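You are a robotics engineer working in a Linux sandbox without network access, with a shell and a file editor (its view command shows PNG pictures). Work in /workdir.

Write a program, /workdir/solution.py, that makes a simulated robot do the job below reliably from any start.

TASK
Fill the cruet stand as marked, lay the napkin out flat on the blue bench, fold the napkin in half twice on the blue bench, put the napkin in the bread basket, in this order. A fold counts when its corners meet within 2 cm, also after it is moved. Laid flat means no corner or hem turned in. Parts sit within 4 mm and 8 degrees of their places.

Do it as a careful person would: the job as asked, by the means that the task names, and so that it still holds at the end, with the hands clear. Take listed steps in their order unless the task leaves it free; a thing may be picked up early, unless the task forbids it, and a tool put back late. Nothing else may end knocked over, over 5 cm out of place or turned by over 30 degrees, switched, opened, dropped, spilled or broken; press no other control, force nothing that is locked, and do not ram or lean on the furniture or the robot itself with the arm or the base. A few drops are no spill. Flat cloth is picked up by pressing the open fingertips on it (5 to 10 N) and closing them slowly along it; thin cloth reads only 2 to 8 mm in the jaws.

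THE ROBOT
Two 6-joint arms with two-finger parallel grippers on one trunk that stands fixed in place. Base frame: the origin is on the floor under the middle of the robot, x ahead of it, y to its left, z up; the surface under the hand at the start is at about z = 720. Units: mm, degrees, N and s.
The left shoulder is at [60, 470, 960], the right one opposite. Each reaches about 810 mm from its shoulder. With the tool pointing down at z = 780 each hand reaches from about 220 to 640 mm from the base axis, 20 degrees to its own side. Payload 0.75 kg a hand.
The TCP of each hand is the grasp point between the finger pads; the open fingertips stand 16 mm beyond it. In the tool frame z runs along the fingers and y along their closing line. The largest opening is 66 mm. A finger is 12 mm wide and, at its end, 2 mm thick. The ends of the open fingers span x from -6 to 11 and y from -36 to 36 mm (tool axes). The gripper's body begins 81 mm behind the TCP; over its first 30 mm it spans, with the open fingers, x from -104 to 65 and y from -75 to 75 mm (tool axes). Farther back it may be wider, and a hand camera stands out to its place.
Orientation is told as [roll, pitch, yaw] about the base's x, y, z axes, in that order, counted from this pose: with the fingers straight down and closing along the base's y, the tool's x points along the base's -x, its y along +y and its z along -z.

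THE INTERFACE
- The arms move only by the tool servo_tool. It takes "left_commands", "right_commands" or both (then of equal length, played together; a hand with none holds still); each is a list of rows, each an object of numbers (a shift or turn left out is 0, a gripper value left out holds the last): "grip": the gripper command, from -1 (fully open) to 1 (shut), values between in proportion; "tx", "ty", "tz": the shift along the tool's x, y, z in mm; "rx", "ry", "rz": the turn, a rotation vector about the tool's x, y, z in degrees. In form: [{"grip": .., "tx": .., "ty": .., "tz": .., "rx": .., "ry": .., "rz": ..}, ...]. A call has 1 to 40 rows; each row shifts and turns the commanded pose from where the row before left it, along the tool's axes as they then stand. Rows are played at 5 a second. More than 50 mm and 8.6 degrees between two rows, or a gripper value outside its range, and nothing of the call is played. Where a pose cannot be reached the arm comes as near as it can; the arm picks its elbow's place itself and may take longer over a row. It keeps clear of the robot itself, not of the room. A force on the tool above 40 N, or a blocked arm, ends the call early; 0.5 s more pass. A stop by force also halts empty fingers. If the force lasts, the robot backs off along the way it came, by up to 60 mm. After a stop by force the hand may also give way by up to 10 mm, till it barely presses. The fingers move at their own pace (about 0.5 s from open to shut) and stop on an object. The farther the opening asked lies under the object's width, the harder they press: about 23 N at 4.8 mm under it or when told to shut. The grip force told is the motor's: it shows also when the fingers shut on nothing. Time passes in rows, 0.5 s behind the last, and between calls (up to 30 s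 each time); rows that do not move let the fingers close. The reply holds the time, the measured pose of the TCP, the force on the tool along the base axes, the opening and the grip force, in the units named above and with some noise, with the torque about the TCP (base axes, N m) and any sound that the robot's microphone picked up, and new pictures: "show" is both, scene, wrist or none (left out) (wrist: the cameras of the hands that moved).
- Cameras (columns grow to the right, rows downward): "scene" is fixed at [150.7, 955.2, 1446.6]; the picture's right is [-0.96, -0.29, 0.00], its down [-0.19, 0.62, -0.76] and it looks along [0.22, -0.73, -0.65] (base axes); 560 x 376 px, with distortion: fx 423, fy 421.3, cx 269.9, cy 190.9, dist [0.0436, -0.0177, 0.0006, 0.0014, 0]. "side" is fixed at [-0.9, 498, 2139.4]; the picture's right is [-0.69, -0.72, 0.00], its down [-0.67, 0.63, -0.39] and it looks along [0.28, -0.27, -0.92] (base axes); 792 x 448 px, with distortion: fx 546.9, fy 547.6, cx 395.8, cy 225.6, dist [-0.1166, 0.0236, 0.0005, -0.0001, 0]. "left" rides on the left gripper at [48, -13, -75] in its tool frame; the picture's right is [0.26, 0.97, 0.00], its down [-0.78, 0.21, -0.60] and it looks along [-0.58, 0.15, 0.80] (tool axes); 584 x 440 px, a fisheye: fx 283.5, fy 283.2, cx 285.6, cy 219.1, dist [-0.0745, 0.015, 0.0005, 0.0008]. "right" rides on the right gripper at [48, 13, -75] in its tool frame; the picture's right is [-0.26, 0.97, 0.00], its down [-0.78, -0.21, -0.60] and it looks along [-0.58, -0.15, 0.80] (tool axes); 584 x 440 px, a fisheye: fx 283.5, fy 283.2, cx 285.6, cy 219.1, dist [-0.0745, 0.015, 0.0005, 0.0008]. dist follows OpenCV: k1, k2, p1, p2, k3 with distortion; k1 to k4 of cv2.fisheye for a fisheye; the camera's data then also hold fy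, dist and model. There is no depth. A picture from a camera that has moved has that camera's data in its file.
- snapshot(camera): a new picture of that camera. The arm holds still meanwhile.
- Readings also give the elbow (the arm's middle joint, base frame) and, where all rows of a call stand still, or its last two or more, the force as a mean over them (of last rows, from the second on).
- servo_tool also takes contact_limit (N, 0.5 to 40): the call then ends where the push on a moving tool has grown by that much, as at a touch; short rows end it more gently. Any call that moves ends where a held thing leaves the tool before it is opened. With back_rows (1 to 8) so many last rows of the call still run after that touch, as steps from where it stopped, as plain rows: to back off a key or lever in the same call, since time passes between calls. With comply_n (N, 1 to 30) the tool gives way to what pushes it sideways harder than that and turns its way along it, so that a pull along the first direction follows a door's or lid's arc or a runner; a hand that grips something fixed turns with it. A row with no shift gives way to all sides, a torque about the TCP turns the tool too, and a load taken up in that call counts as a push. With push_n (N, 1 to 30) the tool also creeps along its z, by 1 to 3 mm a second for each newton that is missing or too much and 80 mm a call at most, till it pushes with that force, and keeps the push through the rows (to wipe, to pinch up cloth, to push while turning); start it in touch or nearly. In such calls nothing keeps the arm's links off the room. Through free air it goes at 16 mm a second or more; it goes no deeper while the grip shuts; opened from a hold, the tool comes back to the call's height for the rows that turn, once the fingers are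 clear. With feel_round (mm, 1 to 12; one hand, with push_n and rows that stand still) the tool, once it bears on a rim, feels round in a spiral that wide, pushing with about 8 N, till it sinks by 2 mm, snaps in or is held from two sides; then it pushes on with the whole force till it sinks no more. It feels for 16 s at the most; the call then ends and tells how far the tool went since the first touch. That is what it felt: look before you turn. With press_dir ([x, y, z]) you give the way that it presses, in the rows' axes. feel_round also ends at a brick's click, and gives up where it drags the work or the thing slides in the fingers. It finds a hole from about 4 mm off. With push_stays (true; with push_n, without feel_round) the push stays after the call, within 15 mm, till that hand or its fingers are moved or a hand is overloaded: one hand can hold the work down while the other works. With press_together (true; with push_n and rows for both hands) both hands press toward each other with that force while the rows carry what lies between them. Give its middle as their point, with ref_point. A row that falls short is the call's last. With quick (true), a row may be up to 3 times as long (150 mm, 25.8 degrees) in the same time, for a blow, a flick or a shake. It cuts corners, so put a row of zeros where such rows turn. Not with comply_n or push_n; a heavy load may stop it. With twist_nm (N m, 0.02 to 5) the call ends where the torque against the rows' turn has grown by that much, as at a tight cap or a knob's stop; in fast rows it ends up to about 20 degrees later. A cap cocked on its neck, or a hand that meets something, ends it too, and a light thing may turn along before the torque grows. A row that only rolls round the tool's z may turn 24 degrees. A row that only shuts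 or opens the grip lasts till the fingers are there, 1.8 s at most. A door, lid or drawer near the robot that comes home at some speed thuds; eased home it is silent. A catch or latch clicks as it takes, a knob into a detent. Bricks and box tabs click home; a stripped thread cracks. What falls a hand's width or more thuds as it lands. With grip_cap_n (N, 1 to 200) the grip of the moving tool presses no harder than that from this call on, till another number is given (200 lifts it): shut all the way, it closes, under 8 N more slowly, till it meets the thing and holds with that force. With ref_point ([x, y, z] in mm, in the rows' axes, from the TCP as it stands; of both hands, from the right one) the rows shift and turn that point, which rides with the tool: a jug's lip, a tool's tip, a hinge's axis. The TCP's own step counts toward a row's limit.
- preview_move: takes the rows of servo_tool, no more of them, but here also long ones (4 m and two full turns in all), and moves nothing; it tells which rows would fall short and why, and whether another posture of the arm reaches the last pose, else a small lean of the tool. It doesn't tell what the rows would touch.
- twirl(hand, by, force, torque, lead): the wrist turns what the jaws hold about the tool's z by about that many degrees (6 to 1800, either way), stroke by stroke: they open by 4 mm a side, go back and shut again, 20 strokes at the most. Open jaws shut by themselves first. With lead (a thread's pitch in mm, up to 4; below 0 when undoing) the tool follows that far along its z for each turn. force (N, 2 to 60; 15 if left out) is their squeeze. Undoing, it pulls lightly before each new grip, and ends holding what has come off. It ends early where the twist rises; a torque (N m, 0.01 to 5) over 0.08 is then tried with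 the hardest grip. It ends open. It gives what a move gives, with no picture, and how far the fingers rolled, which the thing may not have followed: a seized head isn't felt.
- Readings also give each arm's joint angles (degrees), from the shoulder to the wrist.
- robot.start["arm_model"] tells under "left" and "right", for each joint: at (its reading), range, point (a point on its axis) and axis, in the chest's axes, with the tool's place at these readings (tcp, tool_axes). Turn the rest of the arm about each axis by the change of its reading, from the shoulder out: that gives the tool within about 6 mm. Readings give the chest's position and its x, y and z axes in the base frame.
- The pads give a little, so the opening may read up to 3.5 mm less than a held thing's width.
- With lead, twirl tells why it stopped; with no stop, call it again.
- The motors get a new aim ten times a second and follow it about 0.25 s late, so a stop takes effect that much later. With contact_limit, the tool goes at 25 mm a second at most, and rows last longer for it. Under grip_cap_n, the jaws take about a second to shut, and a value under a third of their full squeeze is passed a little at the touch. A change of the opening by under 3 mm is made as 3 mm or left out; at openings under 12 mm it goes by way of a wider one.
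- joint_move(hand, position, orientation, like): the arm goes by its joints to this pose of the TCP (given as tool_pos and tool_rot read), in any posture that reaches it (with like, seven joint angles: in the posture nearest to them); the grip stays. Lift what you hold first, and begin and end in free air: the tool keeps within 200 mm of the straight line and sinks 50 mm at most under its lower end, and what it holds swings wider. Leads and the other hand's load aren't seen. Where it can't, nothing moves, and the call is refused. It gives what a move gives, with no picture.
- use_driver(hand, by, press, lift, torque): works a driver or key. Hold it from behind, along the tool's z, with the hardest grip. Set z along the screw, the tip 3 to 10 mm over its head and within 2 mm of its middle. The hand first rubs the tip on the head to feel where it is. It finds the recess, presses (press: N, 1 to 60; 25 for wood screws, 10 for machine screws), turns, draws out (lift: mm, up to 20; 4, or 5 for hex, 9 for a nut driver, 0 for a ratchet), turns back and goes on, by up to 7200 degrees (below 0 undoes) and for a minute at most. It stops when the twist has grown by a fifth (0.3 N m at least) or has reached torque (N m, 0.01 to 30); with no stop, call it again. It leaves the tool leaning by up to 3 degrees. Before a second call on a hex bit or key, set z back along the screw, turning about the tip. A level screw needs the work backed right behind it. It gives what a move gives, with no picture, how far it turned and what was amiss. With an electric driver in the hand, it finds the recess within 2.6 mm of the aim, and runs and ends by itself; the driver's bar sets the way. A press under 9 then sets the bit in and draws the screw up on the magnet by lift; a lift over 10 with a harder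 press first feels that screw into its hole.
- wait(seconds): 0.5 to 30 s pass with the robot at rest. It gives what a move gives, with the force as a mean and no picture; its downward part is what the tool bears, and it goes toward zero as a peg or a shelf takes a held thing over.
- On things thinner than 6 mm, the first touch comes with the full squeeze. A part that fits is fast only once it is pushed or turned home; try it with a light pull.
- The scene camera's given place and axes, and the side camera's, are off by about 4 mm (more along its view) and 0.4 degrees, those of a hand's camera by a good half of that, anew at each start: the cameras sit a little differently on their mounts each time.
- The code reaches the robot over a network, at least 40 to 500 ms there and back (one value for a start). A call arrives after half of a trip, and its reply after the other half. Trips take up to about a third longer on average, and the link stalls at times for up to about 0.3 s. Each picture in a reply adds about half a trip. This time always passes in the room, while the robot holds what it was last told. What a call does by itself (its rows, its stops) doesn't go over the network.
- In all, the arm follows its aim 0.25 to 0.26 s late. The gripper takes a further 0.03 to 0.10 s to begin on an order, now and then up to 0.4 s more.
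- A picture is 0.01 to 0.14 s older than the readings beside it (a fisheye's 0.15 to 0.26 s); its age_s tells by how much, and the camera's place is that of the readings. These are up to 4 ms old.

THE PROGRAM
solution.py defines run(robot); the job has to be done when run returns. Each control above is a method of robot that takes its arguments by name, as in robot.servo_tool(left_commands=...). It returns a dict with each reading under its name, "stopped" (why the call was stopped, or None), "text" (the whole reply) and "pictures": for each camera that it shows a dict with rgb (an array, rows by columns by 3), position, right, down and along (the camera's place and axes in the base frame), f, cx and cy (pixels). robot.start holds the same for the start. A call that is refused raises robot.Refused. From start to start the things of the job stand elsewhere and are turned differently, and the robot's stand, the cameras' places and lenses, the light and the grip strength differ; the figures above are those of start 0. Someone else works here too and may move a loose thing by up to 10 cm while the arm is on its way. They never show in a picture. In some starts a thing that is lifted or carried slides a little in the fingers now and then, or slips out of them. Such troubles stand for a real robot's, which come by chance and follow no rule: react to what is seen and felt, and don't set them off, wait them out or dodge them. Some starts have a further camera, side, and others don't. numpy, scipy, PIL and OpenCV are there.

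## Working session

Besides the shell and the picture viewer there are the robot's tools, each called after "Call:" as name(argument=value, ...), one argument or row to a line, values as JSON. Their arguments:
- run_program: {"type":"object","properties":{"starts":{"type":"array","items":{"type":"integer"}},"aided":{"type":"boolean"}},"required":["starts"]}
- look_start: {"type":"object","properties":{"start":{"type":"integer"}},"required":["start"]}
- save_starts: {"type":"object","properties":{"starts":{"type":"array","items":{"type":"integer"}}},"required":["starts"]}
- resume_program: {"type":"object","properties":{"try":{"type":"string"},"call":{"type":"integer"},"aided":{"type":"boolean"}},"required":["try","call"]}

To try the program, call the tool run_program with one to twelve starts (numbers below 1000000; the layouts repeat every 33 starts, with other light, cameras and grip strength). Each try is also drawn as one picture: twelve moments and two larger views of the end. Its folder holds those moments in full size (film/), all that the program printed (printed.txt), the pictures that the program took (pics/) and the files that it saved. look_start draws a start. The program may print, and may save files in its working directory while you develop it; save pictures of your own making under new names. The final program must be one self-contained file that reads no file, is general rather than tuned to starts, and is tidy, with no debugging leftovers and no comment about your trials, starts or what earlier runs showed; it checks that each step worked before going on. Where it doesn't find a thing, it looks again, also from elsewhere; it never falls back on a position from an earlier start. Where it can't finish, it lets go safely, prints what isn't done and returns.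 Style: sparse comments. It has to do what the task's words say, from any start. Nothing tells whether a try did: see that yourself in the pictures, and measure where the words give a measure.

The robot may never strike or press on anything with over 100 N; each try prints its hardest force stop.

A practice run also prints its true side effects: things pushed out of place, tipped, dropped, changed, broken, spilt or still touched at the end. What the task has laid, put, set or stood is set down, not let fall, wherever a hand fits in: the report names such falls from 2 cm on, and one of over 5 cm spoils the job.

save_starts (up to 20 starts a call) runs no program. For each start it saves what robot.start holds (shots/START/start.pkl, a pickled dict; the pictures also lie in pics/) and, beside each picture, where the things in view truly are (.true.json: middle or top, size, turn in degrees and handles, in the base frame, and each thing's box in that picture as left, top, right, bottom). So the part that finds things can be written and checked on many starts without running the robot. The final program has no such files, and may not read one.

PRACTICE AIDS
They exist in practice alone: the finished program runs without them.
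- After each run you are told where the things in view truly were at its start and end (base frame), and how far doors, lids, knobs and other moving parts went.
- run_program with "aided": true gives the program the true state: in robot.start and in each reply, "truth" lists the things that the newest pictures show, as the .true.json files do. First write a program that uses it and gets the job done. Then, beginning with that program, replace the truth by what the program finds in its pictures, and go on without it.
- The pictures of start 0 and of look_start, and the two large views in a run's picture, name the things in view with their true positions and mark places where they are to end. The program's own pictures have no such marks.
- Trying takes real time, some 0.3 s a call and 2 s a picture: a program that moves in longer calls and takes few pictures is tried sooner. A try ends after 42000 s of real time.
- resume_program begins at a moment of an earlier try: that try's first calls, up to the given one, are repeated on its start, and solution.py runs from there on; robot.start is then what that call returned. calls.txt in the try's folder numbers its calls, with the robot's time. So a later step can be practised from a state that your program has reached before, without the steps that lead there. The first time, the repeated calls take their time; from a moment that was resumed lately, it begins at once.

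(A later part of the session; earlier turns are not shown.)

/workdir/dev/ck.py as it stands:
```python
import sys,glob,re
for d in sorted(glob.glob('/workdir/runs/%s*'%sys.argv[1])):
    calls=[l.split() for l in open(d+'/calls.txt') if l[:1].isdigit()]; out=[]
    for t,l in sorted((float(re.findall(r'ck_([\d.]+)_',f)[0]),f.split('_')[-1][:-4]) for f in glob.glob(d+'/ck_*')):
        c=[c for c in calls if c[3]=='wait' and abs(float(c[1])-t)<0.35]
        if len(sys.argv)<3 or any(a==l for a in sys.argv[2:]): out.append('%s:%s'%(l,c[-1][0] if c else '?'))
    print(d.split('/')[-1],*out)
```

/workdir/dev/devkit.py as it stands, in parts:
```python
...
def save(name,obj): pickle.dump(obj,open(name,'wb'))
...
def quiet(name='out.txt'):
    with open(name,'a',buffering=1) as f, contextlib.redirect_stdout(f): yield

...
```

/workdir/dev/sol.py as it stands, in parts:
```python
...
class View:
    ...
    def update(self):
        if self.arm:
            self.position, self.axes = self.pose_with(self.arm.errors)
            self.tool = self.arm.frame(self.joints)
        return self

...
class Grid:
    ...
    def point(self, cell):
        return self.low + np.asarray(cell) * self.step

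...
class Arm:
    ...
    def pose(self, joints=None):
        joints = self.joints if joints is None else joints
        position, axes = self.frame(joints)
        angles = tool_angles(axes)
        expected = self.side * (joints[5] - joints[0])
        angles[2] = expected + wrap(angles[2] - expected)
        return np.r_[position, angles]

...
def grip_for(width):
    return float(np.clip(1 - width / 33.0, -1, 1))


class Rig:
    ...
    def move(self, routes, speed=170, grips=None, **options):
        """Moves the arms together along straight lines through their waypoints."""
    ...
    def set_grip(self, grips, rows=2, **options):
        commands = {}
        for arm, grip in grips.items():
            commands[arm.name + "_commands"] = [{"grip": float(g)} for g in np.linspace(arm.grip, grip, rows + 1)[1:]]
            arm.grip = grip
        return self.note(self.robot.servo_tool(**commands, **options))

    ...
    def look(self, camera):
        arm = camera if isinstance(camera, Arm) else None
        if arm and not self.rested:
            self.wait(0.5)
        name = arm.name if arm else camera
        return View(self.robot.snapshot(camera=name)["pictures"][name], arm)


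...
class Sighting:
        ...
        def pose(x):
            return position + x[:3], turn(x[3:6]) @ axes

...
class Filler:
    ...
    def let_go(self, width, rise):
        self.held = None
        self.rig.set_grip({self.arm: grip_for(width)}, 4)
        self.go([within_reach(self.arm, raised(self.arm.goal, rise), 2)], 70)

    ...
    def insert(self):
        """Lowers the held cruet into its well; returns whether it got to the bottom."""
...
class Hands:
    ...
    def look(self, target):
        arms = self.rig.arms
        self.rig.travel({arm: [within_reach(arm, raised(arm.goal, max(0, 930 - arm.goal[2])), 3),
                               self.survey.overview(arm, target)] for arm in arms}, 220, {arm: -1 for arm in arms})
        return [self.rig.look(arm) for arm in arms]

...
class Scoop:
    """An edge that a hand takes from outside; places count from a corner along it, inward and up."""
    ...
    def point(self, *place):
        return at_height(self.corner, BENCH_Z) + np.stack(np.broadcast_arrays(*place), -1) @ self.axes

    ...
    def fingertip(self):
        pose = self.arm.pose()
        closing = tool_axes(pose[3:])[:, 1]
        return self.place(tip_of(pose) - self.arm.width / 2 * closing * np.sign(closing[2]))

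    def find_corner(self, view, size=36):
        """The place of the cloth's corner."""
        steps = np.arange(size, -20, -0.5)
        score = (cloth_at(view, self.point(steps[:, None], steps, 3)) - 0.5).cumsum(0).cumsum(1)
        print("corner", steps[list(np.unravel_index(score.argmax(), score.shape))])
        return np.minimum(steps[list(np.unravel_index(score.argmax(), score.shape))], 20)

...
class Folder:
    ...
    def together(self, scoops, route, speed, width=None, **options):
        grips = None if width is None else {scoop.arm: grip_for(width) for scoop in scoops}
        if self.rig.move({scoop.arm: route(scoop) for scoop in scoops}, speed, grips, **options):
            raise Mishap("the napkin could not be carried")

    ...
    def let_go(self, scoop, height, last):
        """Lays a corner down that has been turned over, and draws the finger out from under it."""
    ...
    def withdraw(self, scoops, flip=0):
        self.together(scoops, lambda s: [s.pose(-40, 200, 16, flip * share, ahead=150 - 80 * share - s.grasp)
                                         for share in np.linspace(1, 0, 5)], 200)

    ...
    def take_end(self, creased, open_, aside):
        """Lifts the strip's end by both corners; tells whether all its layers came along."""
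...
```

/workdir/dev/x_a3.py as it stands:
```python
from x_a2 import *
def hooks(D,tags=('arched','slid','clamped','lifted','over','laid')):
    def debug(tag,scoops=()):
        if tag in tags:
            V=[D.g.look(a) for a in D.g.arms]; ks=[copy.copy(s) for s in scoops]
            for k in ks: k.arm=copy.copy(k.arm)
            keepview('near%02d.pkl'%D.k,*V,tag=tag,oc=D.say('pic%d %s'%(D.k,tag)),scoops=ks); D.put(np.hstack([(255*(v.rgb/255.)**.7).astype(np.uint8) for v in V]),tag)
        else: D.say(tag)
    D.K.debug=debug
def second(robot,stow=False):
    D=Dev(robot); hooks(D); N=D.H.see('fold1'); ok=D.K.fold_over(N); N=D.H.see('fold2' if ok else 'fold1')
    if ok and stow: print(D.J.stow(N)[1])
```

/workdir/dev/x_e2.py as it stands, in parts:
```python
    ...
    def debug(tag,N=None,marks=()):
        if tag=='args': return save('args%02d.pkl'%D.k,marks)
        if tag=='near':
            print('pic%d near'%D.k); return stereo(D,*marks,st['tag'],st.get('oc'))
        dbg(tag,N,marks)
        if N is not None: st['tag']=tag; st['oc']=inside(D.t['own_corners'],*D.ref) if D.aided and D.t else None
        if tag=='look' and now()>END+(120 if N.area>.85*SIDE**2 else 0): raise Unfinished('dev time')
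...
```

```bash
cd /workdir/dev; cat parts/70_cloth.py
```

```text
# ---------------------------------------------------------------- handling the napkin

BITE = 45.0
INSET = 15.5
HANG = 285.0
HEM = 15.0
BACK, DRAG = 16.0, 24.0
FLIP_SPIN = 45.0
RIDGE_FORCE = 10
CURL = 9.0  # a tip that stands up more than this gets tucked in by the first fold
DRIFT = 4.0  # how far the fingertips creep toward the robot as they are pressed down


class Hold:
    """A pinch at a point; its fingers close along a heading, which leads into the cloth."""

    def __init__(self, arm, point, inward, yaw, pitch, width=BITE):
        self.arm, self.point, self.inward = arm, np.asarray(point, float), inward
        self.yaw, self.pitch, self.width = yaw, pitch, width
        self.spin, self.last_pitch = 0, pitch
        self.shut = self.point + width / 2 * toward(inward)

    def pose(self, xy, height=0, spin=0, pitch=None):
        yaw = self.yaw + spin
        axes = tool_axes([0, self.pitch if pitch is None else pitch, yaw])
        return tipped(at_height(xy, TOUCH_Z + height), axes, yaw)

    def carried(self, xy, height, spin=0, pitch=None):
        return leaned(self.arm, self.pose(xy, height, spin, pitch))


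class Hands:
    def __init__(self, rig, survey):
        self.rig, self.survey, self.room = rig, survey, survey.room
        self.width, self.chance = BITE, np.random.default_rng(0)

    def look(self, target):
        arms = self.rig.arms
        self.rig.travel({arm: [within_reach(arm, raised(arm.goal, max(0, 930 - arm.goal[2])), 3),
                               self.survey.overview(arm, target)] for arm in arms}, 220, {arm: -1 for arm in arms})
        return [self.rig.look(arm) for arm in arms]

    def see(self, tag="look"):
        for target in ([430.0, 0], [400.0, -150], [400.0, 150]):
            napkin = Napkin(self.look(np.array(target)), self.room)
            if napkin.area > 0.08 * SIDE ** 2:
                self.debug(tag, napkin)
                return napkin
        raise Unfinished("the napkin was not found")

    def stereo_poses(self, arm, point):
        radial = heading(point - arm.shoulder[:2])
        aside = np.r_[85 * toward(radial + 90), 0, 0, 0, 0]
        for distance, slant in itertools.product(range(200, 400, 25), (5, 15, -5, 25, 35)):
            pose = viewpoint(arm, at_height(point, BENCH_Z), radial, slant, distance)
            if all(in_reach(arm, pose + way * aside, 6) and self.room.clearance(arm, pose + way * aside, 66) > 20
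                   for way in (-1, 0, 1)):
                return pose - aside, pose + aside
        raise Mishap("the napkin could not be seen from near")

    def see_near(self, arm, point, z=BENCH_Z + 3):
        first, second = self.stereo_poses(arm, point)
        view = self.survey.see(arm, first)
        self.rig.travel({arm: [second]}, 220)
        near = Napkin([view, self.rig.look(arm)], self.room, z)
        self.debug("near", None, (near.views, point))
        if not near.area:
            raise Mishap("the napkin's corner was not found")
        return near

    def inspect(self, napkin, index, signs, z=BENCH_Z + 4):
        """Looks from near at a corner of the folded napkin; returns it, and how far the top layer stands back."""
        corner, after, _, before = np.roll(napkin.upright, -index, 0)
        axes = unit(np.array([after, before]) - corner)
        self.debug("args", None, (corner, axes, signs, z))
        return self.see_near(self.rig.right, corner + 14 * axes.sum(0), z).layers(corner, axes, signs)

    def curled_tip(self, napkin, last, most):
        """A tip of the open napkin that is more curled than that, if there is one."""
        for arm in self.rig.arms:
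            own = sorted(napkin.tips, key=lambda tip: -arm.side * tip[0][1])[:2]
            for tip, inward, _ in sorted(own, key=lambda tip: -sum(norm(tip[0] - point) for point in last)):
                curl = self.see_near(arm, tip + 20 * inward).curl(tip, inward)
                print("curl", tip, round(curl, 1))
                if curl > most:
                    return tip
            self.survey.park(arm)
        return None

    def level_pitches(self, arm, xy, yaw, width):
        """The tilts at which both fingertips can be set on a point, the least first."""
        for pitch in sorted(range(-48, 49, 6), key=abs):
            pose = tipped(at_height(xy, TOUCH_Z), tool_axes([0, pitch, yaw]), yaw)
            if in_reach(arm, pose, 4) and self.room.clearance(arm, pose, width) > 5:
                yield pitch

    def holds(self, arm, point, inward, width=BITE, leeway=(0,), tilts=1):
        """Possible pinches at a point, with their costs, the cheapest first."""
        radial, found = heading(point - arm.shoulder[:2]), []
        for off, flip in itertools.product(leeway, (0, 180)):
            yaw = radial + wrap(inward + off - 90 + flip - radial)
            for pitch in itertools.islice(self.level_pitches(arm, point, yaw, width), tilts):
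                cost = abs(off) + 0.7 * abs(pitch) + 0.1 * abs(yaw - radial)
                found.append((cost, Hold(arm, point, inward + off, yaw, pitch, width)))
        return sorted(found, key=lambda entry: entry[0])

    def pairs(self, options):
        """Pinches for both hands that leave each other room."""
        for pair in sorted(itertools.product(*options), key=lambda pair: pair[0][0] + pair[1][0]):
            holds = [hold for _, hold in pair]
            if between_hands(self.rig.arms, [hold.pose(hold.point) for hold in holds], holds[0].width) > 30:
                yield holds

    def touch_down(self, poses, force=7):
        """Lowers the fingertips till both bear on what is under them; returns the goals that keep them so."""
        pushes = {arm: arm.give(-(force[arm] if isinstance(force, dict) else force) * UP) for arm in poses}
        goals = {arm: pose + pushes[arm] for arm, pose in poses.items()}
        for _ in range(6):
            self.rig.move({arm: [goal] for arm, goal in goals.items()}, 40, pressing=True)
            done = True
            for arm, pose in poses.items():
                now = arm.pose()
                held, roll = now[2] - goals[arm][2], pose[3] - now[3]
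                if held < -0.6 * pushes[arm][2]:
                    goals[arm][2], done = now[2] + pushes[arm][2], False
                if abs(roll) > 0.2:
                    goals[arm][3], done = goals[arm][3] + roll, False
            if done:
                break
        return goals

    def work_jaws(self, goals, inward, width, draw=0):
        """Shuts or opens the jaws on the bench; the finger that lies toward inward stands still, or draws back."""
        travel = max(abs(width - arm.width) for arm in goals)
        done = np.r_[np.linspace(0, 1, int(travel / 4.5) + 2)[1:], 1, 1]
        paths, grips = {}, {}
        for arm, goal in goals.items():
            closing = tool_axes(goal[3:])[:, 1]
            shift = closing * (closing[:2] @ inward[arm]) * ((arm.width - width) / 2 - draw)
            paths[arm] = goal + done[:, None] * np.r_[shift, 0, 0, 0]
            grips[arm] = arm.grip + done * (grip_for(width) - arm.grip)
        self.rig.play(paths, grips, pressing=True)

    def unload(self, arms):
        self.rig.play({arm: [raised(arm.pose(), rise) for rise in (-2, 1, 1, 1, 3)] for arm in arms}, pressing=True)

    def lift_off(self, arms):
        self.unload(arms)
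        self.rig.travel({arm: [within_reach(arm, raised(arm.pose(), 70), 3)] for arm in arms})

    def approach(self, poses, width):
        rig = self.rig
        rig.travel({arm: [within_reach(arm, raised(pose, 180) + [0, 40 * arm.side, 0, 0, 0, 0], 4), raised(pose, 60)]
                    for arm, pose in poses.items()}, 220, {arm: grip_for(width) for arm in poses})
        rig.travel({arm: [raised(pose, 12)] for arm, pose in poses.items()}, 90)

    def bite(self, poses, inward, width, force=7):
        """Presses the open fingertips on the cloth and gathers it between them."""
        self.rig.settle(list(poses), 1.5, 3)
        goals = self.touch_down(poses, force)
        self.work_jaws(goals, inward, width)
        self.unload(poses)

    def pinch(self, poses, inward, width, force=7):
        self.approach(poses, width)
        self.debug("hover")
        self.bite(poses, inward, 0, force)
        print("pinch", [(arm.width, tip_of(arm.pose()).round(1)) for arm in poses])

    def fits(self, holds, route, width=4):
        arms = [hold.arm for hold in holds]
        return all(all(in_reach(arm, pose, 3) and self.room.clearance(arm, pose, width) > 4 for arm, pose in zip(arms, poses))
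                   and (len(arms) == 1 or between_hands(arms, poses, width) > 22) for poses in route)

    def carry(self, holds, route, speed=150, **options):
        stopped = self.rig.move({hold.arm: poses for hold, poses in zip(holds, zip(*route))}, speed, **options)
        if stopped or min(hold.arm.width for hold in holds) < 0.6:
            print("lost", stopped, [hold.arm.width for hold in holds])
            raise Mishap("the napkin could not be carried")

    def put_down(self):
        """Lowers whatever cloth is still held to the bench and lets go."""
        rig = self.rig
        holding = [arm for arm in rig.arms if arm.grip > 0 and arm.width > 0.6]
        for arm in rig.arms:
            if arm not in holding:
                self.survey.go(arm, self.survey.parking(arm), 66)
        routes = {}
        for arm in holding:
            tip = tip_of(arm.pose())
            xy = tip[:2] if len(holding) == 2 else np.array([400, 110 * arm.side])
            routes[arm] = [leaning(arm, at_height(np.maximum(xy, (290, -999)), z), arm.goal[5])
                           for z in (tip[2], TOUCH_Z + 25)]
        if routes:
            rig.move(routes, 120)
            rig.set_grip({arm: grip_for(40) for arm in holding})
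            rig.travel({arm: [within_reach(arm, raised(arm.pose(), 70), 3)] for arm in holding})

    def bar(self, holds, middle, span, height, across=90, share=1):
        """Poses for both hands with their fingertips on a level line, by that share turned for laying."""
        return [hold.carried(np.asarray(middle) + hold.arm.side * span / 2 * toward(across), height, share * hold.spin,
                             hold.pitch + share * (hold.last_pitch - hold.pitch)) for hold in holds]

    def lay_route(self, holds, span, way, flip):
        """From hanging to lying; it drags the hem a little where it first touches."""
        bar = lambda x, height: self.bar(holds, [x, 0], span, height)
        lasts = range(int(min(590, self.room.ledge[0] - 75)), 500, -15) if way > 0 else range(285, 340, 10)
        for last in lasts:
            pitches = [next(self.level_pitches(hold.arm, [last, hold.arm.side * span / 2], hold.yaw + hold.spin, 25), None)
                       for hold in holds]
            if None in pitches:
                continue
            for hold, pitch in zip(holds, pitches):
                hold.last_pitch = pitch
            for first in range(215, 260, 15) if way > 0 else range(int(min(660, self.room.ledge[0] - 25)), 540, -15):
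                route = [bar(first, HANG + 15), bar(first + way * 70, HANG - 28), bar(last - way * (DRAG + 10 * flip), 30)]
                if self.fits(holds, route):
                    return route
        return None

    def land(self, holds, poses, way=0):
        """Sets the pinched tips down moving backward, so that they trail outward, and unrolls the pinch."""
        rig = self.rig
        inward = {hold.arm: toward(hold.inward + hold.spin) for hold in holds}
        back = lambda hold, pose, by, height: hold.pose(tip_of(pose)[:2] + by * inward[hold.arm], height, hold.spin,
                                                        hold.last_pitch)
        rig.settle(list(inward), 3, 2)
        self.carry(holds, [[back(hold, pose, by, height) for hold, pose in zip(holds, poses)]
                           for by, height in ((2, 18), (BACK, 3))], 40, pressing=True)
        goals = self.touch_down({hold.arm: back(hold, pose, BACK, 0) for hold, pose in zip(holds, poses)}, 4)
        self.debug("landed")
        self.work_jaws(goals, inward, min(holds[0].width + 4, 66), BACK)
        if way:
            rig.move({arm: [arm.goal + [way * (DRAG + 3), 0, 0, 0, 0, 0]] for arm in inward}, 50, pressing=True)
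        self.lift_off(inward)

    def take(self, holds):
        floor = lambda point: (BASKET_FLOOR - BENCH_Z) * self.room.in_basket(point)
        self.pinch({hold.arm: hold.pose(hold.point, floor(hold.point)) for hold in holds},
                   {hold.arm: toward(hold.inward) for hold in holds}, holds[0].width)

    def corner_holds(self, arm, corner, count=6):
        point = corner.tip + (INSET + self.width / 2) * toward(corner.inward)
        return self.holds(arm, point, corner.inward, self.width, (0, 15, -15, 30, -30, 45, -45))[:count]

    def plan_spread(self, corners, body, flip):
        arms = self.rig.arms
        way = 1 if wrap(heading(body - corners[1].tip) - heading(corners[0].tip - corners[1].tip)) > 0 else -1
        for holds in itertools.islice(self.pairs(list(map(self.corner_holds, arms, corners))), 8):
            for hold, corner in zip(holds, corners):
                hold.spin = wrap(90 + 90 * way + hold.arm.side * way * (FLIP_SPIN if flip else 45) - corner.inward)
            if not self.lay_route(holds, 250, -way if flip else way, flip):
                continue
            line, middle = holds[0].shut - holds[1].shut, (holds[0].shut + holds[1].shut) / 2
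            route = [self.bar(holds, middle + f * ([420, 0] - middle), norm(line) - 6 * f, 60 + 280 * f,
                              heading(line) + f * wrap(90 - heading(line)), f) for f in np.linspace(0, 1, 5)]
            if self.fits(holds, route):
                return holds, route, -way if flip else way, flip
        return None

    def stretch(self, holds, span):
        arms = self.rig.arms
        for want in np.arange(span + 6, 345, 12):
            self.carry(holds, [self.bar(holds, [420, 0], want, 340)], 60, pressing=True)
            span = norm(tip_of(arms[0].pose()) - tip_of(arms[1].pose()))
            if want - span > 5:
                break
        print("span", span.round(), [arm.width for arm in arms])
        return span - 2

    def spread(self, holds, route, way, flip):
        """Lifts the napkin by two tips, draws it taut between them and lays it out."""
        self.take(holds)
        self.carry(holds, route[:1], 90)
        self.carry(holds, route[1:])
        span = self.stretch(holds, norm(holds[0].shut - holds[1].shut))
        lay = self.lay_route(holds, span, way, flip)
        if lay is None:
            raise Mishap("the napkin could not be carried")
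        self.carry(holds, [[raised(pose, 30) for pose in lay[0]], lay[0]])
        self.rig.settle(self.rig.arms, 4, 2)
        self.debug("start")
        self.carry(holds, lay[1:], 120)
        self.debug("laid")
        self.land(holds, lay[-1], 0 if flip else way)

    def plan_trail(self, corner, twist):
< truncated lines 290-321 >
... comes up; with a twist it is laid on its edge, so that a fold falls open.
        """
        def worth(corner):
            trailing = min([norm(corner.tip - point) for point in last], default=0) > 200
            usual = np.clip(corner.trueness, 0, 0.8) + 0.3 * (corner.opening < 105) + 0.3 * trailing
            return (1 - corner.opening / 100 if twist else usual) + daring * self.chance.random()

        worths = {corner: worth(corner) for corner in napkin.corners}
        corners = sorted(worths, key=worths.get, reverse=True)
        pairs = [(a, b) for a, b in itertools.permutations(corners[:6], 2) if 150 < norm(a.tip - b.tip) < 350]
        pairs.sort(key=lambda pair: -sum(map(worths.get, pair)) - norm(pair[0].tip - pair[1].tip) / 600
                   + abs(wrap(heading(pair[0].tip - pair[1].tip) - 90)) / 600)
        for pair in pairs if not twist and (last or napkin.area > 0.4 * SIDE ** 2) else ():
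            plan = self.plan_spread(pair, napkin.middle, flip)
            if plan:
                print("spread", [(c.tip.round().tolist(), round(float(c.trueness), 2)) for c in pair], plan[2], "FLIP" * flip, self.width)  # dev
                self.spread(*plan)
                return [tip_of(arm.goal)[:2] for arm in self.rig.arms]
        for corner, turned in itertools.product(corners, (twist, -twist) if twist else (0,)):
            plan = self.plan_trail(corner, turned)
            if plan:
                print("trail", corner.tip.round(), round(corner.trueness, 2), plan[0][0].arm.name, turned, self.width)  # dev
                self.trail(*plan)
                return [tip_of(plan[0][0].arm.goal)[:2]]
        raise Unfinished("the napkin lies where it cannot be picked up")

    def touches(self, arm, points, beside=None):
        """Ways to lead the shut fingertips through points on the bench, the most upright first."""
        radial, found = heading(np.mean(points, 0) - arm.shoulder[:2]), []
        leans = [np.zeros(3)] + [np.r_[tilt * toward(radial + 90 + way), 0]
                                 for tilt in (10, 20, 30, 40) for way in range(0, 360, 45)]
        for yaw in radial + np.array([0, 45, -45, 90, -90, 135, -135]):
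            route, cost = [], 0.1 * abs(yaw - radial)
            for xy in points:
                for lean in leans:
                    pose = tipped(at_height(xy, TOUCH_Z), turn(lean) @ tool_axes([0, 0, yaw]), yaw)
                    if in_reach(arm, pose, 4) and self.room.clearance(arm, pose, 4) > 5 and (
                            beside is None or between_hands((arm, self.rig.other(arm)), (pose, beside), 4) > 15):
                        route.append(pose)
                        cost += norm(lean) / len(points)
                        break
            if len(route) == len(points):
                found.append((cost, np.array(route)))
        return sorted(found, key=lambda entry: entry[0])

    def bear_down(self, poses, forces):
        """Sets shut fingertips on the bench; returns by how much each goal lies off its pose."""
        rig = self.rig
        rig.travel({arm: [within_reach(arm, raised(pose, 130) + [0, 40 * arm.side, 0, 0, 0, 0], 4), raised(pose, 14)]
                    for arm, pose in poses.items()},
                   200, {arm: 1 for arm in poses})
        rig.settle(list(poses), 3, 2)
        goals = self.touch_down(poses, forces)
        return {arm: goals[arm] - pose for arm, pose in poses.items()}

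    def stroke(self, tracks, force=4):
        """Draws the cloth along the bench under shut fingertips, through each hand's points."""
        rig = self.rig
        options = {arm: self.touches(arm, points) for arm, points in tracks.items()}
        if not all(options.values()):
            return False
        routes = {arm: found[0][1] for arm, found in options.items()}
        offsets = self.bear_down({arm: route[0] for arm, route in routes.items()}, force)
        starts = {arm: tip_of(arm.pose()) - tip_of(route[0]) for arm, route in routes.items()}
        rig.move({arm: route[1:] + offsets[arm] for arm, route in routes.items()}, 50, pressing=True)
        for _ in range(2):
            lags = {arm: (tip_of(route[-1]) + starts[arm] - tip_of(arm.pose()))[:2] for arm, route in routes.items()}
            print("lags", list(lags.values()))
            if max(map(norm, lags.values())) > 2:
                rig.move({arm: [arm.goal + np.r_[np.clip(lags[arm], -5, 5), 0, 0, 0, 0]] for arm in routes}, 50, pressing=True)
        self.lift_off(routes)
        return True

    def free(self, middle, across, length, depth, margin=3):
        """Whether a rectangle of bench is clear; its length runs along across."""
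        local = box_surface((-length / 2, length / 2), (-depth / 2, depth / 2), (0, 0), 20)
        points = local @ about_z(across).T + at_height(middle, BENCH_Z + 10)
        return self.room.gap(points).min() > margin and points[:, 0].min() > self.room.front

    def fold_route(self, holds, end, across, ahead, drag):
        """Lifts a ridge till both halves hang, and lays them down behind it."""
        line, middle = holds[0].point - holds[1].point, (holds[0].point + holds[1].point) / 2
        span, hang = norm(line), SIDE / 2 - holds[0].width / 2
        start = end - (hang + drag) * ahead
        if not self.free((start + end) / 2 + 10 * ahead, across, span + 2 * HEM, hang + drag + 20):
            return None
        for hold in holds:
            hold.spin = across - heading(line)
        bar = lambda at, height, share=1: self.bar(holds, at, span, height, across - (1 - share) * holds[0].spin, share)
        route = [bar(middle, 50, 0), bar(middle, hang + 45, 0)]
        route += [bar(middle + f * (start - middle), hang + 45, f) for f in (0.25, 0.5, 0.75, 1)]
        route += [bar(start, hang + 18), bar(start + (drag + 20) * ahead, hang - 25), bar(end - 10 * ahead, 20), bar(end, 8)]
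        route += [bar(end + 25 * ahead, 9), bar(end + 25 * ahead, 70)]
        return route if self.fits(holds, route[::-1][:2], 22) and self.fits(holds, route[::-1][2:]) else None

    def plan_fold(self, points, width, places):
        line = heading(points[0] - points[1])
        options = [self.holds(arm, point, line + 90, width, tilts=9) for arm, point in zip(self.rig.arms, points)]
        pairs, kinds = [], set()
        for holds in self.pairs(options):
            kind = tuple(round(hold.yaw) for hold in holds)
            if kind not in kinds:
                kinds.add(kind)
                pairs.append(holds)
        for place, holds in itertools.product(places, pairs):
            route = self.fold_route(holds, *place)
            if route:
                print("fold", place, [(round(h.yaw), h.pitch) for h in holds])
                return holds, route
        return None

    def off_midline(self, arm, sign, gather=0):
        """How far beyond the napkin's midline the checks on both sides show the fingertips' middle to be."""
        view = self.rig.look(arm)
        position, axes = view.tool
        way, shifts = heading(axes[:, 1] * axes[0, 1]), []
        for side in (1, -1):
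            along, row = np.meshgrid(side * np.arange(14, 73), np.arange(20))
            local = np.stack([along, arm.side * (10 - 2 * row), 0 * row], -1)
            pixels = view.project(at_height(position + TIP * axes[:, 2] + local @ about_z(way).T, BENCH_Z + 1))
            rgb = sample(smooth(view, 0.5), pixels)
            red, warm, _ = hues(rgb)
            seen = (warm > 0) & (rgb[..., 0] > 60) & (sample(blind(view), pixels, 1) == 0)
            phase = 2 * np.pi * (along[seen] + side * gather) / CHECK
            wave = np.linalg.lstsq(np.c_[np.sin(phase), np.cos(phase), np.eye(20)[row[seen]]], red[seen], rcond=None)[0]
            shifts.append(heading(sign * wave) / 360 * CHECK)
        print("off", gather, np.round(shifts, 1), end=" ")
        return np.mean(shifts)

    def take_ridge(self, holds, sign):
        """Pinches up the midline; returns by how much the far half comes out longer at each hand."""
        poses = {hold.arm: hold.pose(hold.point) for hold in holds}
        both_ways = dict.fromkeys(poses, np.zeros(2))
        self.approach(poses, holds[0].width)
        for tries in (2, 1, 0):
            self.rig.settle(list(poses), 1.5, 3)
            goals = self.touch_down(poses, RIDGE_FORCE)
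            offsets = {arm: self.off_midline(arm, sign) for arm in poses}
            if not tries or max(map(abs, offsets.values())) < 2:
                break
            poses = {arm: pose - np.r_[offsets[arm], 0, 0, 0, 0, 0] for arm, pose in poses.items()}
            self.unload(poses)
            self.rig.travel({arm: [raised(pose, 12)] for arm, pose in poses.items()}, 60)
        self.work_jaws(goals, both_ways, 0)
        self.unload(poses)
        print("pinch", [arm.width for arm in poses])
        overhangs = np.array([-2 * self.off_midline(arm, sign, 30) for arm in poses])
        print("overhangs", overhangs)
        if np.abs(overhangs).max() > 8 or not all(0.6 < arm.width < 6 for arm in poses):
            self.work_jaws(self.touch_down(poses, 4), both_ways, 66)
            self.lift_off(poses)
            raise Mishap("the napkin's midline was not caught")
        return overhangs

    def fold(self, holds, route):
        rig, arms = self.rig, self.rig.arms
        self.debug('pinched')
        self.carry(holds, route[:2], 80)
        print([arm.width for arm in arms])
        self.carry(holds, route[2:7], 120)
        rig.settle(arms, 3, 2)
        self.debug("start")
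        self.carry(holds, route[7:10], 90)
        self.debug("laid")
        rig.settle(arms, 2, 2)
        rig.set_grip({arm: grip_for(22) for arm in arms}, 2)
        rig.travel(dict(zip(arms, zip(*route[10:]))), 80)

    def first_places(self):
        places = [(abs(side) + 2 * abs(x - 420) + 5 * abs(tilt) - 2 * drag, x, side, tilt, drag)
                  for x in range(405, 456, 5) for side in range(-45, 76, 15) for tilt in (0, -4, 5, 15)
                  for drag in (60, 40, 25)]
        for _, x, side, tilt, drag in sorted(places):
            yield np.array([x, side]) + 60 * toward(90 + tilt), tilt, toward(90 + tilt), drag

    def smooth_out(self, napkin, way):
        """Draws the far hem outward or the near one inward, and its corners apart."""
        far_left, near_left, near_right, far_right = napkin.upright
        ends = np.array([far_left, far_right] if way > 0 else [near_left, near_right])
        along = unit(ends[0] - ends[1])
        out = way * toward(heading(along) - 90)
        starts = ends - 34 * out - 36 * np.array([along, -along])
        travel = min(35, self.room.ledge[0] - 12 - ends[:, 0].max() if way > 0 else starts[:, 0].min() - 266)
        if travel < 12:
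            return False
        apart = np.clip(SIDE + 6 - norm(ends[0] - ends[1]), 0, 30) / 2
        print("smooth", way, round(travel), round(apart))
        return self.stroke({arm: [start, start + travel * out + arm.side * apart * along]
                            for arm, start in zip(self.rig.arms, starts)})

    def unfurl(self, tip, inward, blunt):
        """Pins the cloth behind a turned-in tip with one finger and wipes the tip outward with the other."""
        start = tip + (blunt / 2 + 12) * inward
        options = [entry for arm in self.rig.arms
                   for entry in self.holds(arm, start - 30 * inward, heading(inward), 66, (0, 15, -15), 3)]
        for _, hold in sorted(options, key=lambda entry: entry[0]):
            arm, way = hold.arm, toward(hold.inward)
            axes = turn(3 * np.cross(UP, np.r_[way, 0])) @ tool_axes(hold.pose(start)[3:])
            pose = tipped(at_height(hold.point + 30 * way, TOUCH_Z), axes, hold.yaw)
            if in_reach(arm, pose, 3):
                print("unfurl", tip.round(), round(blunt), arm.name, hold.pitch, round(hold.inward - heading(inward)))
                self.survey.park(self.rig.other(arm))
                self.approach({arm: pose}, 0)
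                self.rig.settle([arm], 1.5, 3)
                self.work_jaws(self.touch_down({arm: pose}, 4), {arm: way}, 66)
                self.lift_off([arm])
                return True
        return False

    def undo(self, tip):
        """Lifts the folded napkin by the top layer of a corner, so that it falls open; returns where it let go."""
        self.width = 38
        corners = sorted(self.see().corners, key=lambda corner: norm(corner.tip - tip))
        plan = corners and self.plan_trail(corners[0], 0)
        if not plan:
            return ()
        print("trail undo 0 ")
        self.trail(*plan)
        return [tip_of(plan[0][0].arm.goal)[:2]]

    def flatten(self, last):
        way, strokes, wiped, areas, misses, most_curl = 1, 0, [], [], 0, itertools.count(CURL, 1.5)
        for _ in range(80):
            napkin = self.see()
            try:
                if napkin.is_flat():
                    most = next(most_curl)
                    curled = self.curled_tip(napkin, last, most) if most < 20 else None
                    if curled is None:
                        return napkin
                    last, strokes = [tip for tip, _, _ in napkin.tips if abs(tip[0] - curled[0]) > SIDE / 2], 3
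                fresh = [tuck for tuck in napkin.tucks(26, 85) if all(norm(tuck[0] - point) > 60 for point in wiped)]
                wiped += [point for point, _, _ in fresh]
                if [tuck for tuck in fresh if self.unfurl(*tuck)]:
                    continue
                if napkin.is_open() and strokes < 3:
                    way = -way if strokes else np.sign(last[0][0] - napkin.middle[0]) if last else 1
                    strokes += 1
                    if self.smooth_out(napkin, way) or self.smooth_out(napkin, way := -way):
                        continue
                under = [point for point, _, _ in napkin.tucks(BLUNT, 62) if napkin.area > 0.93 * SIDE ** 2]
                areas.append(napkin.area / SIDE ** 2)
                stuck = len(areas) > 2 and areas[-1] < min(0.7, areas[-3] + 0.1)
                self.width = (BITE, 66, 56)[misses % 3]
                last = self.open_out(napkin, under or last, bool(under), stuck * self.chance.choice((90, -90)),
                                     0.3 * stuck + 0.3 * (misses // 2))
                strokes, wiped, misses, areas = 0, [], 0, [] if stuck else areas
            except Mishap:
                self.put_down()
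                misses, areas = misses + 1, areas[:-1]
        raise Unfinished("the napkin could not be laid flat")

    def halve(self, napkin):
        """Folds the napkin to a strip with its far half on top; returns how far that overhangs at each end."""
        plan = self.plan_fold(napkin.midline([HEM, HEM + 7], 14) + [DRIFT, 0], 66, self.first_places())
        if plan is None:
            raise Mishap("the napkin could not be carried")
        overhangs = self.take_ridge(plan[0], napkin.weave()[0])
        self.fold(*plan)
        return overhangs
```

```bash
cd /workdir/dev; grep -n "class Dev" -A75 x_*.py | head -130; python3 ck.py 137_start57 | head -30
```

```text
137_start57 filled:252 room:276 look.0:282 look.1:305 look.2:340 look.3:369 look.6:415 look.11:468 fold1.16:534 fold2.25:643 look.26:651 look.27:673 look.28:702 look.29:725 look.30:757 look.31:795 look.32:812 look.33:848 look.34:862 look.35:878 look.36:892 look.37:906 look.38:935 fold1.43:1010 fold2.52:1123 look.53:1131
```

```bash
cd /workdir/dev; grep -ln "class Dev" *.py; grep -n "class Dev" -A75 $(grep -ln "class Dev" *.py | head -1) | cut -c1-260; cat k28.py
```

```text
devkit.py
143:class Dev:
144-    """builds the job's objects, fresh or from the checkpoint that matches robot.start"""
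145-    def __init__(s,robot,old=None):
146-        s.J=J=Job(robot); s.g=g=J.rig; watch(g); s.S=J.survey; s.room=s.S.room; s.M,s.F,s.H,s.K=J.mover,J.filler,J.hands,J.folder; s.K.debug=s.scooping; s.limit=99
147-        s.k=0; s.log=[]; s.label='start'; s.ref=None; s.F.debug=lambda *a:None; s.H.debug=s.debug; s.pics=(); s.aided='truth' in robot.start
148-        t=robot.start['time_s']
149-        if old:
150-            d=pickle.load(open('/workdir/runs/%s/state.pkl'%old,'rb')); s.restore(dict(arms=d['rig']['arms'],cal=d['cal'],room=d['room'],ref=(d['room'].stand,d['T0']),shifts=(np.zeros(2),np.zeros(2)),label='filled'))
151-        elif t>1:
152-            for f in sorted(glob.glob('/workdir/runs/*/ck_%.1f_*.pkl'%t)):
153-                d=pickle.load(open(f,'rb'))
154-                if np.abs(d['arms'][0].joints-g.left.joints).max()+np.abs(d['arms'][1].joints-g.right.joints).max()<0.5: s.restore(d); break
155-            else: raise SystemExit('no checkpoint')
156-    def restore(s,d):
157-        C=s.S.calibration; C.places=d['cal'].places; C.sightings=d['cal'].sightings
158-        for a,b in zip(s.g.arms,d['arms']): a.__dict__.update(b.__dict__)
159-        for sg,_ in C.sightings: sg.view.arm=getattr(s.g,sg.view.arm.name)
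160-        by={c.name:c for c in CRUETS}; r=d['room']
161-        s.room.ledge,s.room.basket,s.room.loose,s.room.seated=r.ledge,r.basket,{by[c.name]:f for c,f in r.loose.items()},[by[c.name] for c in r.seated]
162-        s.M.stand_shift,s.M.basket_shift=d['shifts']; s.ref=d['ref']; s.label=d['label']; s.g.wait(0.5)
163-    def ck(s,label):
164-        s.g.wait(0.5); s.label=label
165-        for sg,_ in s.S.calibration.sightings: sg.view.rgb=sg.view.rgb[:1,:1]; sg.view.__dict__.pop('tones',None)
166-        save('ck_%.1f_%s.pkl'%(s.g.reply['time_s'],label),dict(arms=s.g.arms,cal=s.S.calibration,room=s.room,ref=s.ref,shifts=(s.M.stand_shift,s.M.basket_shift),label=label))
167-    def mark(s):
168-        if s.aided: s.ref=(s.room.stand.copy(),tru(s.g))
169-    def true(s,reply=None):
170-        if not s.aided: return None
171-        t=T(reply or {}).get('napkin')
172-        for c in s.g.fixed+['left','right']:
173-            t=t or T(s.g.robot.snapshot(camera=c)).get('napkin')
174-        s.t=t
175-        return inside(t['own_corners'],*s.ref) if t else None
176-    def say(s,tag,reply=None):
177-        oc=s.true(reply)
178-        if oc is not None: print('%4d'%s.g.reply['time_s'],tag,(oc-[0,0,720]).round().astype(int).tolist(),s.t['lies_open'],'top',int(s.t['top_z']-720),'shear %.1f %d %d'%shear(oc) if s.t['lies_open']>.8 else 'gaps %s'%[int(norm(oc[i]-oc[j])) for i in rang
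179-        return oc
180-    def put(s,im,tag=''):
181-        im=np.ascontiguousarray(im); cv2.putText(im,'%d %s'%(s.k,tag),(40,34),0,.8,(255,255,0),2); png('top%02d.png'%s.k,im); s.k+=1
182-    def debug(s,tag,N=None,marks=()):
183-        if N is not None:
184-            oc=s.say('pic%d %s'%(s.k,tag)); c=np.array([430,0]) if tag[0]=='l' else N.middle.round(); h=260 if tag[0]=='l' else 195 if tag=='fold1' else 130; s.put(cv2.resize(draw(N,oc,c-h,c+h,marks,view=-1,plain=tag[0]!='l'),(520,520)),tag)
185-            vs=[copy.copy(v) for v in N.views]
186-            for v in vs: v.__dict__.pop('tones',None); v.arm=copy.copy(v.arm)
187-            save('look%02d.pkl'%(s.k-1),dict(views=vs,oc=oc,room=s.room,t=getattr(s,'t',None))); s.ck('%s.%d'%(tag,s.k-1))
188-            print("   seen %.3f" % (N.area / SIDE ** 2), N.sides.round(), "%.1f" % N.shear if N.area > 0.85 * SIDE ** 2 else "", N.tip_gaps.round(), np.round(N.dents), [int(t[2]) for t in N.tips], N.end_widths().round() if tag=='fold1' else '')
189-            s.limit-=1
190-            if s.limit<=0 and tag=='look': raise Unfinished('dev limit')
191-        elif tag in s.pics:
192-            s.say(tag); p=tip_of(s.g.right.pose()); p[2]=(p[2]+720)/2
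193-            for c in s.cams:
194-                v=s.g.look(c); r=int(200*v.focal[0]/norm(p-v.position)); m=np.clip(v.project(p),r,np.array(v.rgb.shape[1::-1])-r).astype(int)
195-                s.put(cv2.resize(v.rgb[m[1]-r:m[1]+r,m[0]-r:m[0]+r],(520,520),interpolation=cv2.INTER_CUBIC),tag)
196-        elif tag in s.says: s.say(tag)
197-    says=(); zooms=False; cams=('scene',)
198-    def scooping(s,tag,scoops=()):
199-        for c in scoops if s.zooms else ():
200-            v=s.g.look(c.arm); w=copy.copy(v); w.arm=copy.copy(v.arm); k=copy.copy(c); k.arm=w.arm; save('scoop%02d.pkl'%s.k,(tag,w,k)); r=130 if tag=='tunnel' else 150; m=np.clip(v.project(c.point(45,0,5)),r,[584-r,440-r]).astype(int); v.rgb=(255*(v.rgb/2
201-            s.put(cv2.resize(np.rot90(v.rgb[m[1]-r:m[1]+r,m[0]-r:m[0]+r],2 if tag=='tunnel' else -c.arm.side),(520,520),interpolation=cv2.INTER_CUBIC),tag)
202-        s.debug(tag)
203-def previews(g):
204-    """tells when the robot's own preview objects to a two-hand call"""
205-    robot=g.robot
206-    class R:
207-        def __getattr__(s,k): return getattr(robot,k)
208-        def servo_tool(s,**k):
209-            rows={n:v for n,v in k.items() if n.endswith('_commands')}
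210-            if len(rows)==2:
211-                t=robot.preview_move(**rows)['text']
212-                if 'short' in t: print('PREVIEW',len(rows['left_commands']),t[:420].replace('\n',' '))
213-            t0=g.reply['time_s']; r=robot.servo_tool(**k); x=WHY_(r)
214-            if x: print('TEXT',r['time_s'],x)
215-            return r
216-    g.robot=R()
217-def WHY_(r): return ' / '.join(l for l in r['text'].split('\n') if not l.startswith(('left_','right_','time_s','chest','left joints allow','right joints allow','truth')))[:300]
218-
"""corners through fold 2, ordered N1 N2 F1 F2 (by index), relative to the far pair's mean at fold1"""
import sys,glob,re,ast,numpy as np
for f in sorted(sum((glob.glob('/workdir/runs/%s*/out.txt'%r) for r in sys.argv[1:]),[])):
    near=None; buf=[]
    for l in open(f):
        m=re.search(r'(\d+) (pic\d+ )?(\w+) (\[\[.*?\]\])',l)
        if l.startswith(('tips','left ')): buf.append('        '+re.sub(r'array|\s+',' ',l)[:90])
        if not m or m[3] in('JUDGE','pinched'): continue
        oc=np.array(ast.literal_eval(m[4])); t=m[3]
        if oc.shape!=(4,3): continue
        if t=='fold1': near=np.argsort(oc[:,0]>400,kind='stable'); buf=[f.split('/')[3]+' '+m[2]]
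        if near is None: continue
        o=oc[near]; buf.append('%-8s%s  N %s  F %s  NF %s'%(t,' '.join('%4d%5d%3d |'%tuple(p) for p in o),(o[1]-o[0])[:2],(o[3]-o[2])[:2],(o[:2].mean(0)-o[2:].mean(0))[:2].round().astype(int)))
        if t in('fold2','turned','stowed'): print('\n'.join(buf)); buf=[]
        if t=='look': near=None
```

```bash
cd /workdir/dev; cat > x_w.py <<'EOF'
from x_e2 import *
import pickle,glob
def pack(ends): return [(s.arm.name,{k:v for k,v in s.__dict__.items() if k!='arm'},{k:v for k,v in e.__dict__.items() if k!='arm'}) for s,e in ends.items()]
def unpack(D,d):
    out={}
    for n,a,b in d:
        s,e=Scoop.__new__(Scoop),Scoop.__new__(Scoop); s.__dict__.update(a); e.__dict__.update(b); s.arm=e.arm=getattr(D.g,n); out[s]=e
    return out
def ck(D,label,ends):
    D.ck(label); save('ends_%.1f.pkl'%D.g.reply['time_s'],pack(ends))
def load(D,robot):
    return unpack(D,pickle.load(open(sorted(glob.glob('/workdir/runs/*/ends_%.1f.pkl'%robot.start['time_s']))[-1],'rb')))
def upto(D,robot,stop,aside=0):
    g,K=D.g,D.K
    if D.label.startswith('fold1'):
        N=D.H.see('fold1'); fl,nl,nr,fr=N.upright
        sides=(g.left,nl,fl,40,12),(g.right,nr,fr,28,24)
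        ends={Scoop(a,n,f-n,N.middle,*b):Scoop(a,f,n-f,N.middle) for a,n,f,*b in sides}
        c,o=ends; print('took',K.take_end(c,o,aside)); ck(D,'taut',ends)
    else: ends=load(D,robot); c,o=ends
    if stop=='taut': return ends
    if D.label=='taut': over(D,ends)
    return ends
def over(D,ends):
    g,K=D.g,D.K; c,o=ends
    for s,e in ends.items(): e.grasp,e.deep=s.grasp+3,s.deep
    span=lambda ss: np.subtract(*(s.point(s.grasp,s.deep,0)[:2] for s in ss))@o.inward
    ends[c].deep+=span(ends.values())-span(ends); print('left',ends[c].deep,'span',span(ends))
    K.together(ends,lambda s:[K.arc(s,ends[s],k/12) for k in range(3,13)],110,pressing=True)
    K.debug('over',ends.values())
    for e in ends.values(): e.corner=e.corner+e.find_corner(g.look(e.arm))[0]*e.along
    K.together(ends.values(),lambda s:[s.pose(s.deep,26,0,FLIP,SLOPE+5)],60,pressing=True)
    print("tips",[(e.fingertip()-[e.grasp,e.deep,26]).round(1) for e in ends.values()]); ck(D,'over',ends)
def state(D,tag,s):
    g=D.g; print('   ',tag,s.fingertip().round(1),s.arm.width,g.reply[s.arm.name+'_grasp_force'],g.reply['stopped']); D.say(tag)
def wipe(robot,cap=2):
    D=Dev(robot); hooks(D,('clamped','lifted','over','laid','wiped')); g,K=D.g,D.K
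    with quiet():
        ends=upto(D,robot,'over'); c,o=ends.values()
        P=lambda s,i,h,w=0:s.pose(i,h,w,FLIP,SLOPE+5)
        K.together([c,o],lambda s:[P(s,s.deep,22 if s is c else 12)],60,pressing=True); K.debug('laid',[o]); state(D,'down',o)
        g.set_grip({g.right:1},4,grip_cap_n=cap); state(D,'cap',o)
        for i in range(int(o.deep)-6,-20,-6):
            g.move({g.right:[P(o,i,12)]},30,pressing=True); state(D,'w',o)
        K.debug('wiped',[o])
        g.set_grip({g.right:grip_for(16)},2,grip_cap_n=200); g.move({g.right:[P(o,-28,70,16)]},60)
        K.let_go(c,22,False); K.withdraw([c,o],FLIP); D.H.see('fold2')
EOF
cat > ../solution.py <<'EOF'
import sys; sys.path.insert(0,'/workdir/dev')
from x_w import wipe as run
EOF
```

```text
(no output)
```

Call:
resume_program(
  try="137_start57",
  call=534,
  aided=true,
)

```text
start 57: the program ran to its end; ended at 811 s after 129 calls; force stops 0; side effects: cs basket was pushed out of place; picture: runs/138_start57/film.png
truly, at the start (base frame, mm): cruet stand middle [310.0, 429.0, 798.0], turned -79.0 degrees; oil flask middle [583.0, 368.0, 783.0], turned -14.0 degrees; vinegar flask middle [528.0, 150.0, 783.0], turned 104.0 degrees; salt shaker middle [391.0, 595.0, 752.0], turned -174.0 degrees; pepper shaker middle [608.0, 289.0, 752.0], turned -12.0 degrees; toothpick pot middle [489.0, 459.0, 753.0], turned 44.0 degrees; napkin middle [383.0, 69.0, 743.0], its own corners [[336.0, 69.0, 721.0], [389.0, -36.0, 723.0], [382.0, 26.0, 774.0], [378.0, 215.0, 721.0]], 21% lying open; blue bench top [390.0, 110.0, 720.0], turned -90.0 degrees; bread basket top [305.0, -210.0, 726.0], turned -90.0 degrees; bread basket middle [305.0, -210.0, 735.0], turned -90.0 degrees
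truly, at the end (base frame, mm): cruet stand middle [309.0, 430.0, 798.0], turned -78.0 degrees; oil flask middle [327.0, 477.0, 791.0], turned -41.0 degrees; vinegar flask middle [345.0, 395.0, 791.0], turned -157.0 degrees; salt shaker middle [263.0, 479.0, 760.0], turned 118.0 degrees; pepper shaker middle [285.0, 369.0, 760.0], turned 22.0 degrees; toothpick pot middle [273.0, 422.0, 761.0], turned 73.0 degrees; napkin middle [487.0, -7.0, 725.0], its own corners [[559.0, -107.0, 721.0], [569.0, -78.0, 723.0], [567.0, -80.0, 722.0], [568.0, -80.0, 721.0]], 27% lying open; blue bench top [390.0, 110.0, 720.0], turned -90.0 degrees; bread basket top [383.0, -369.0, 726.0], turned -89.0 degrees; bread basket middle [383.0, -369.0, 735.0], turned -89.0 degrees
```

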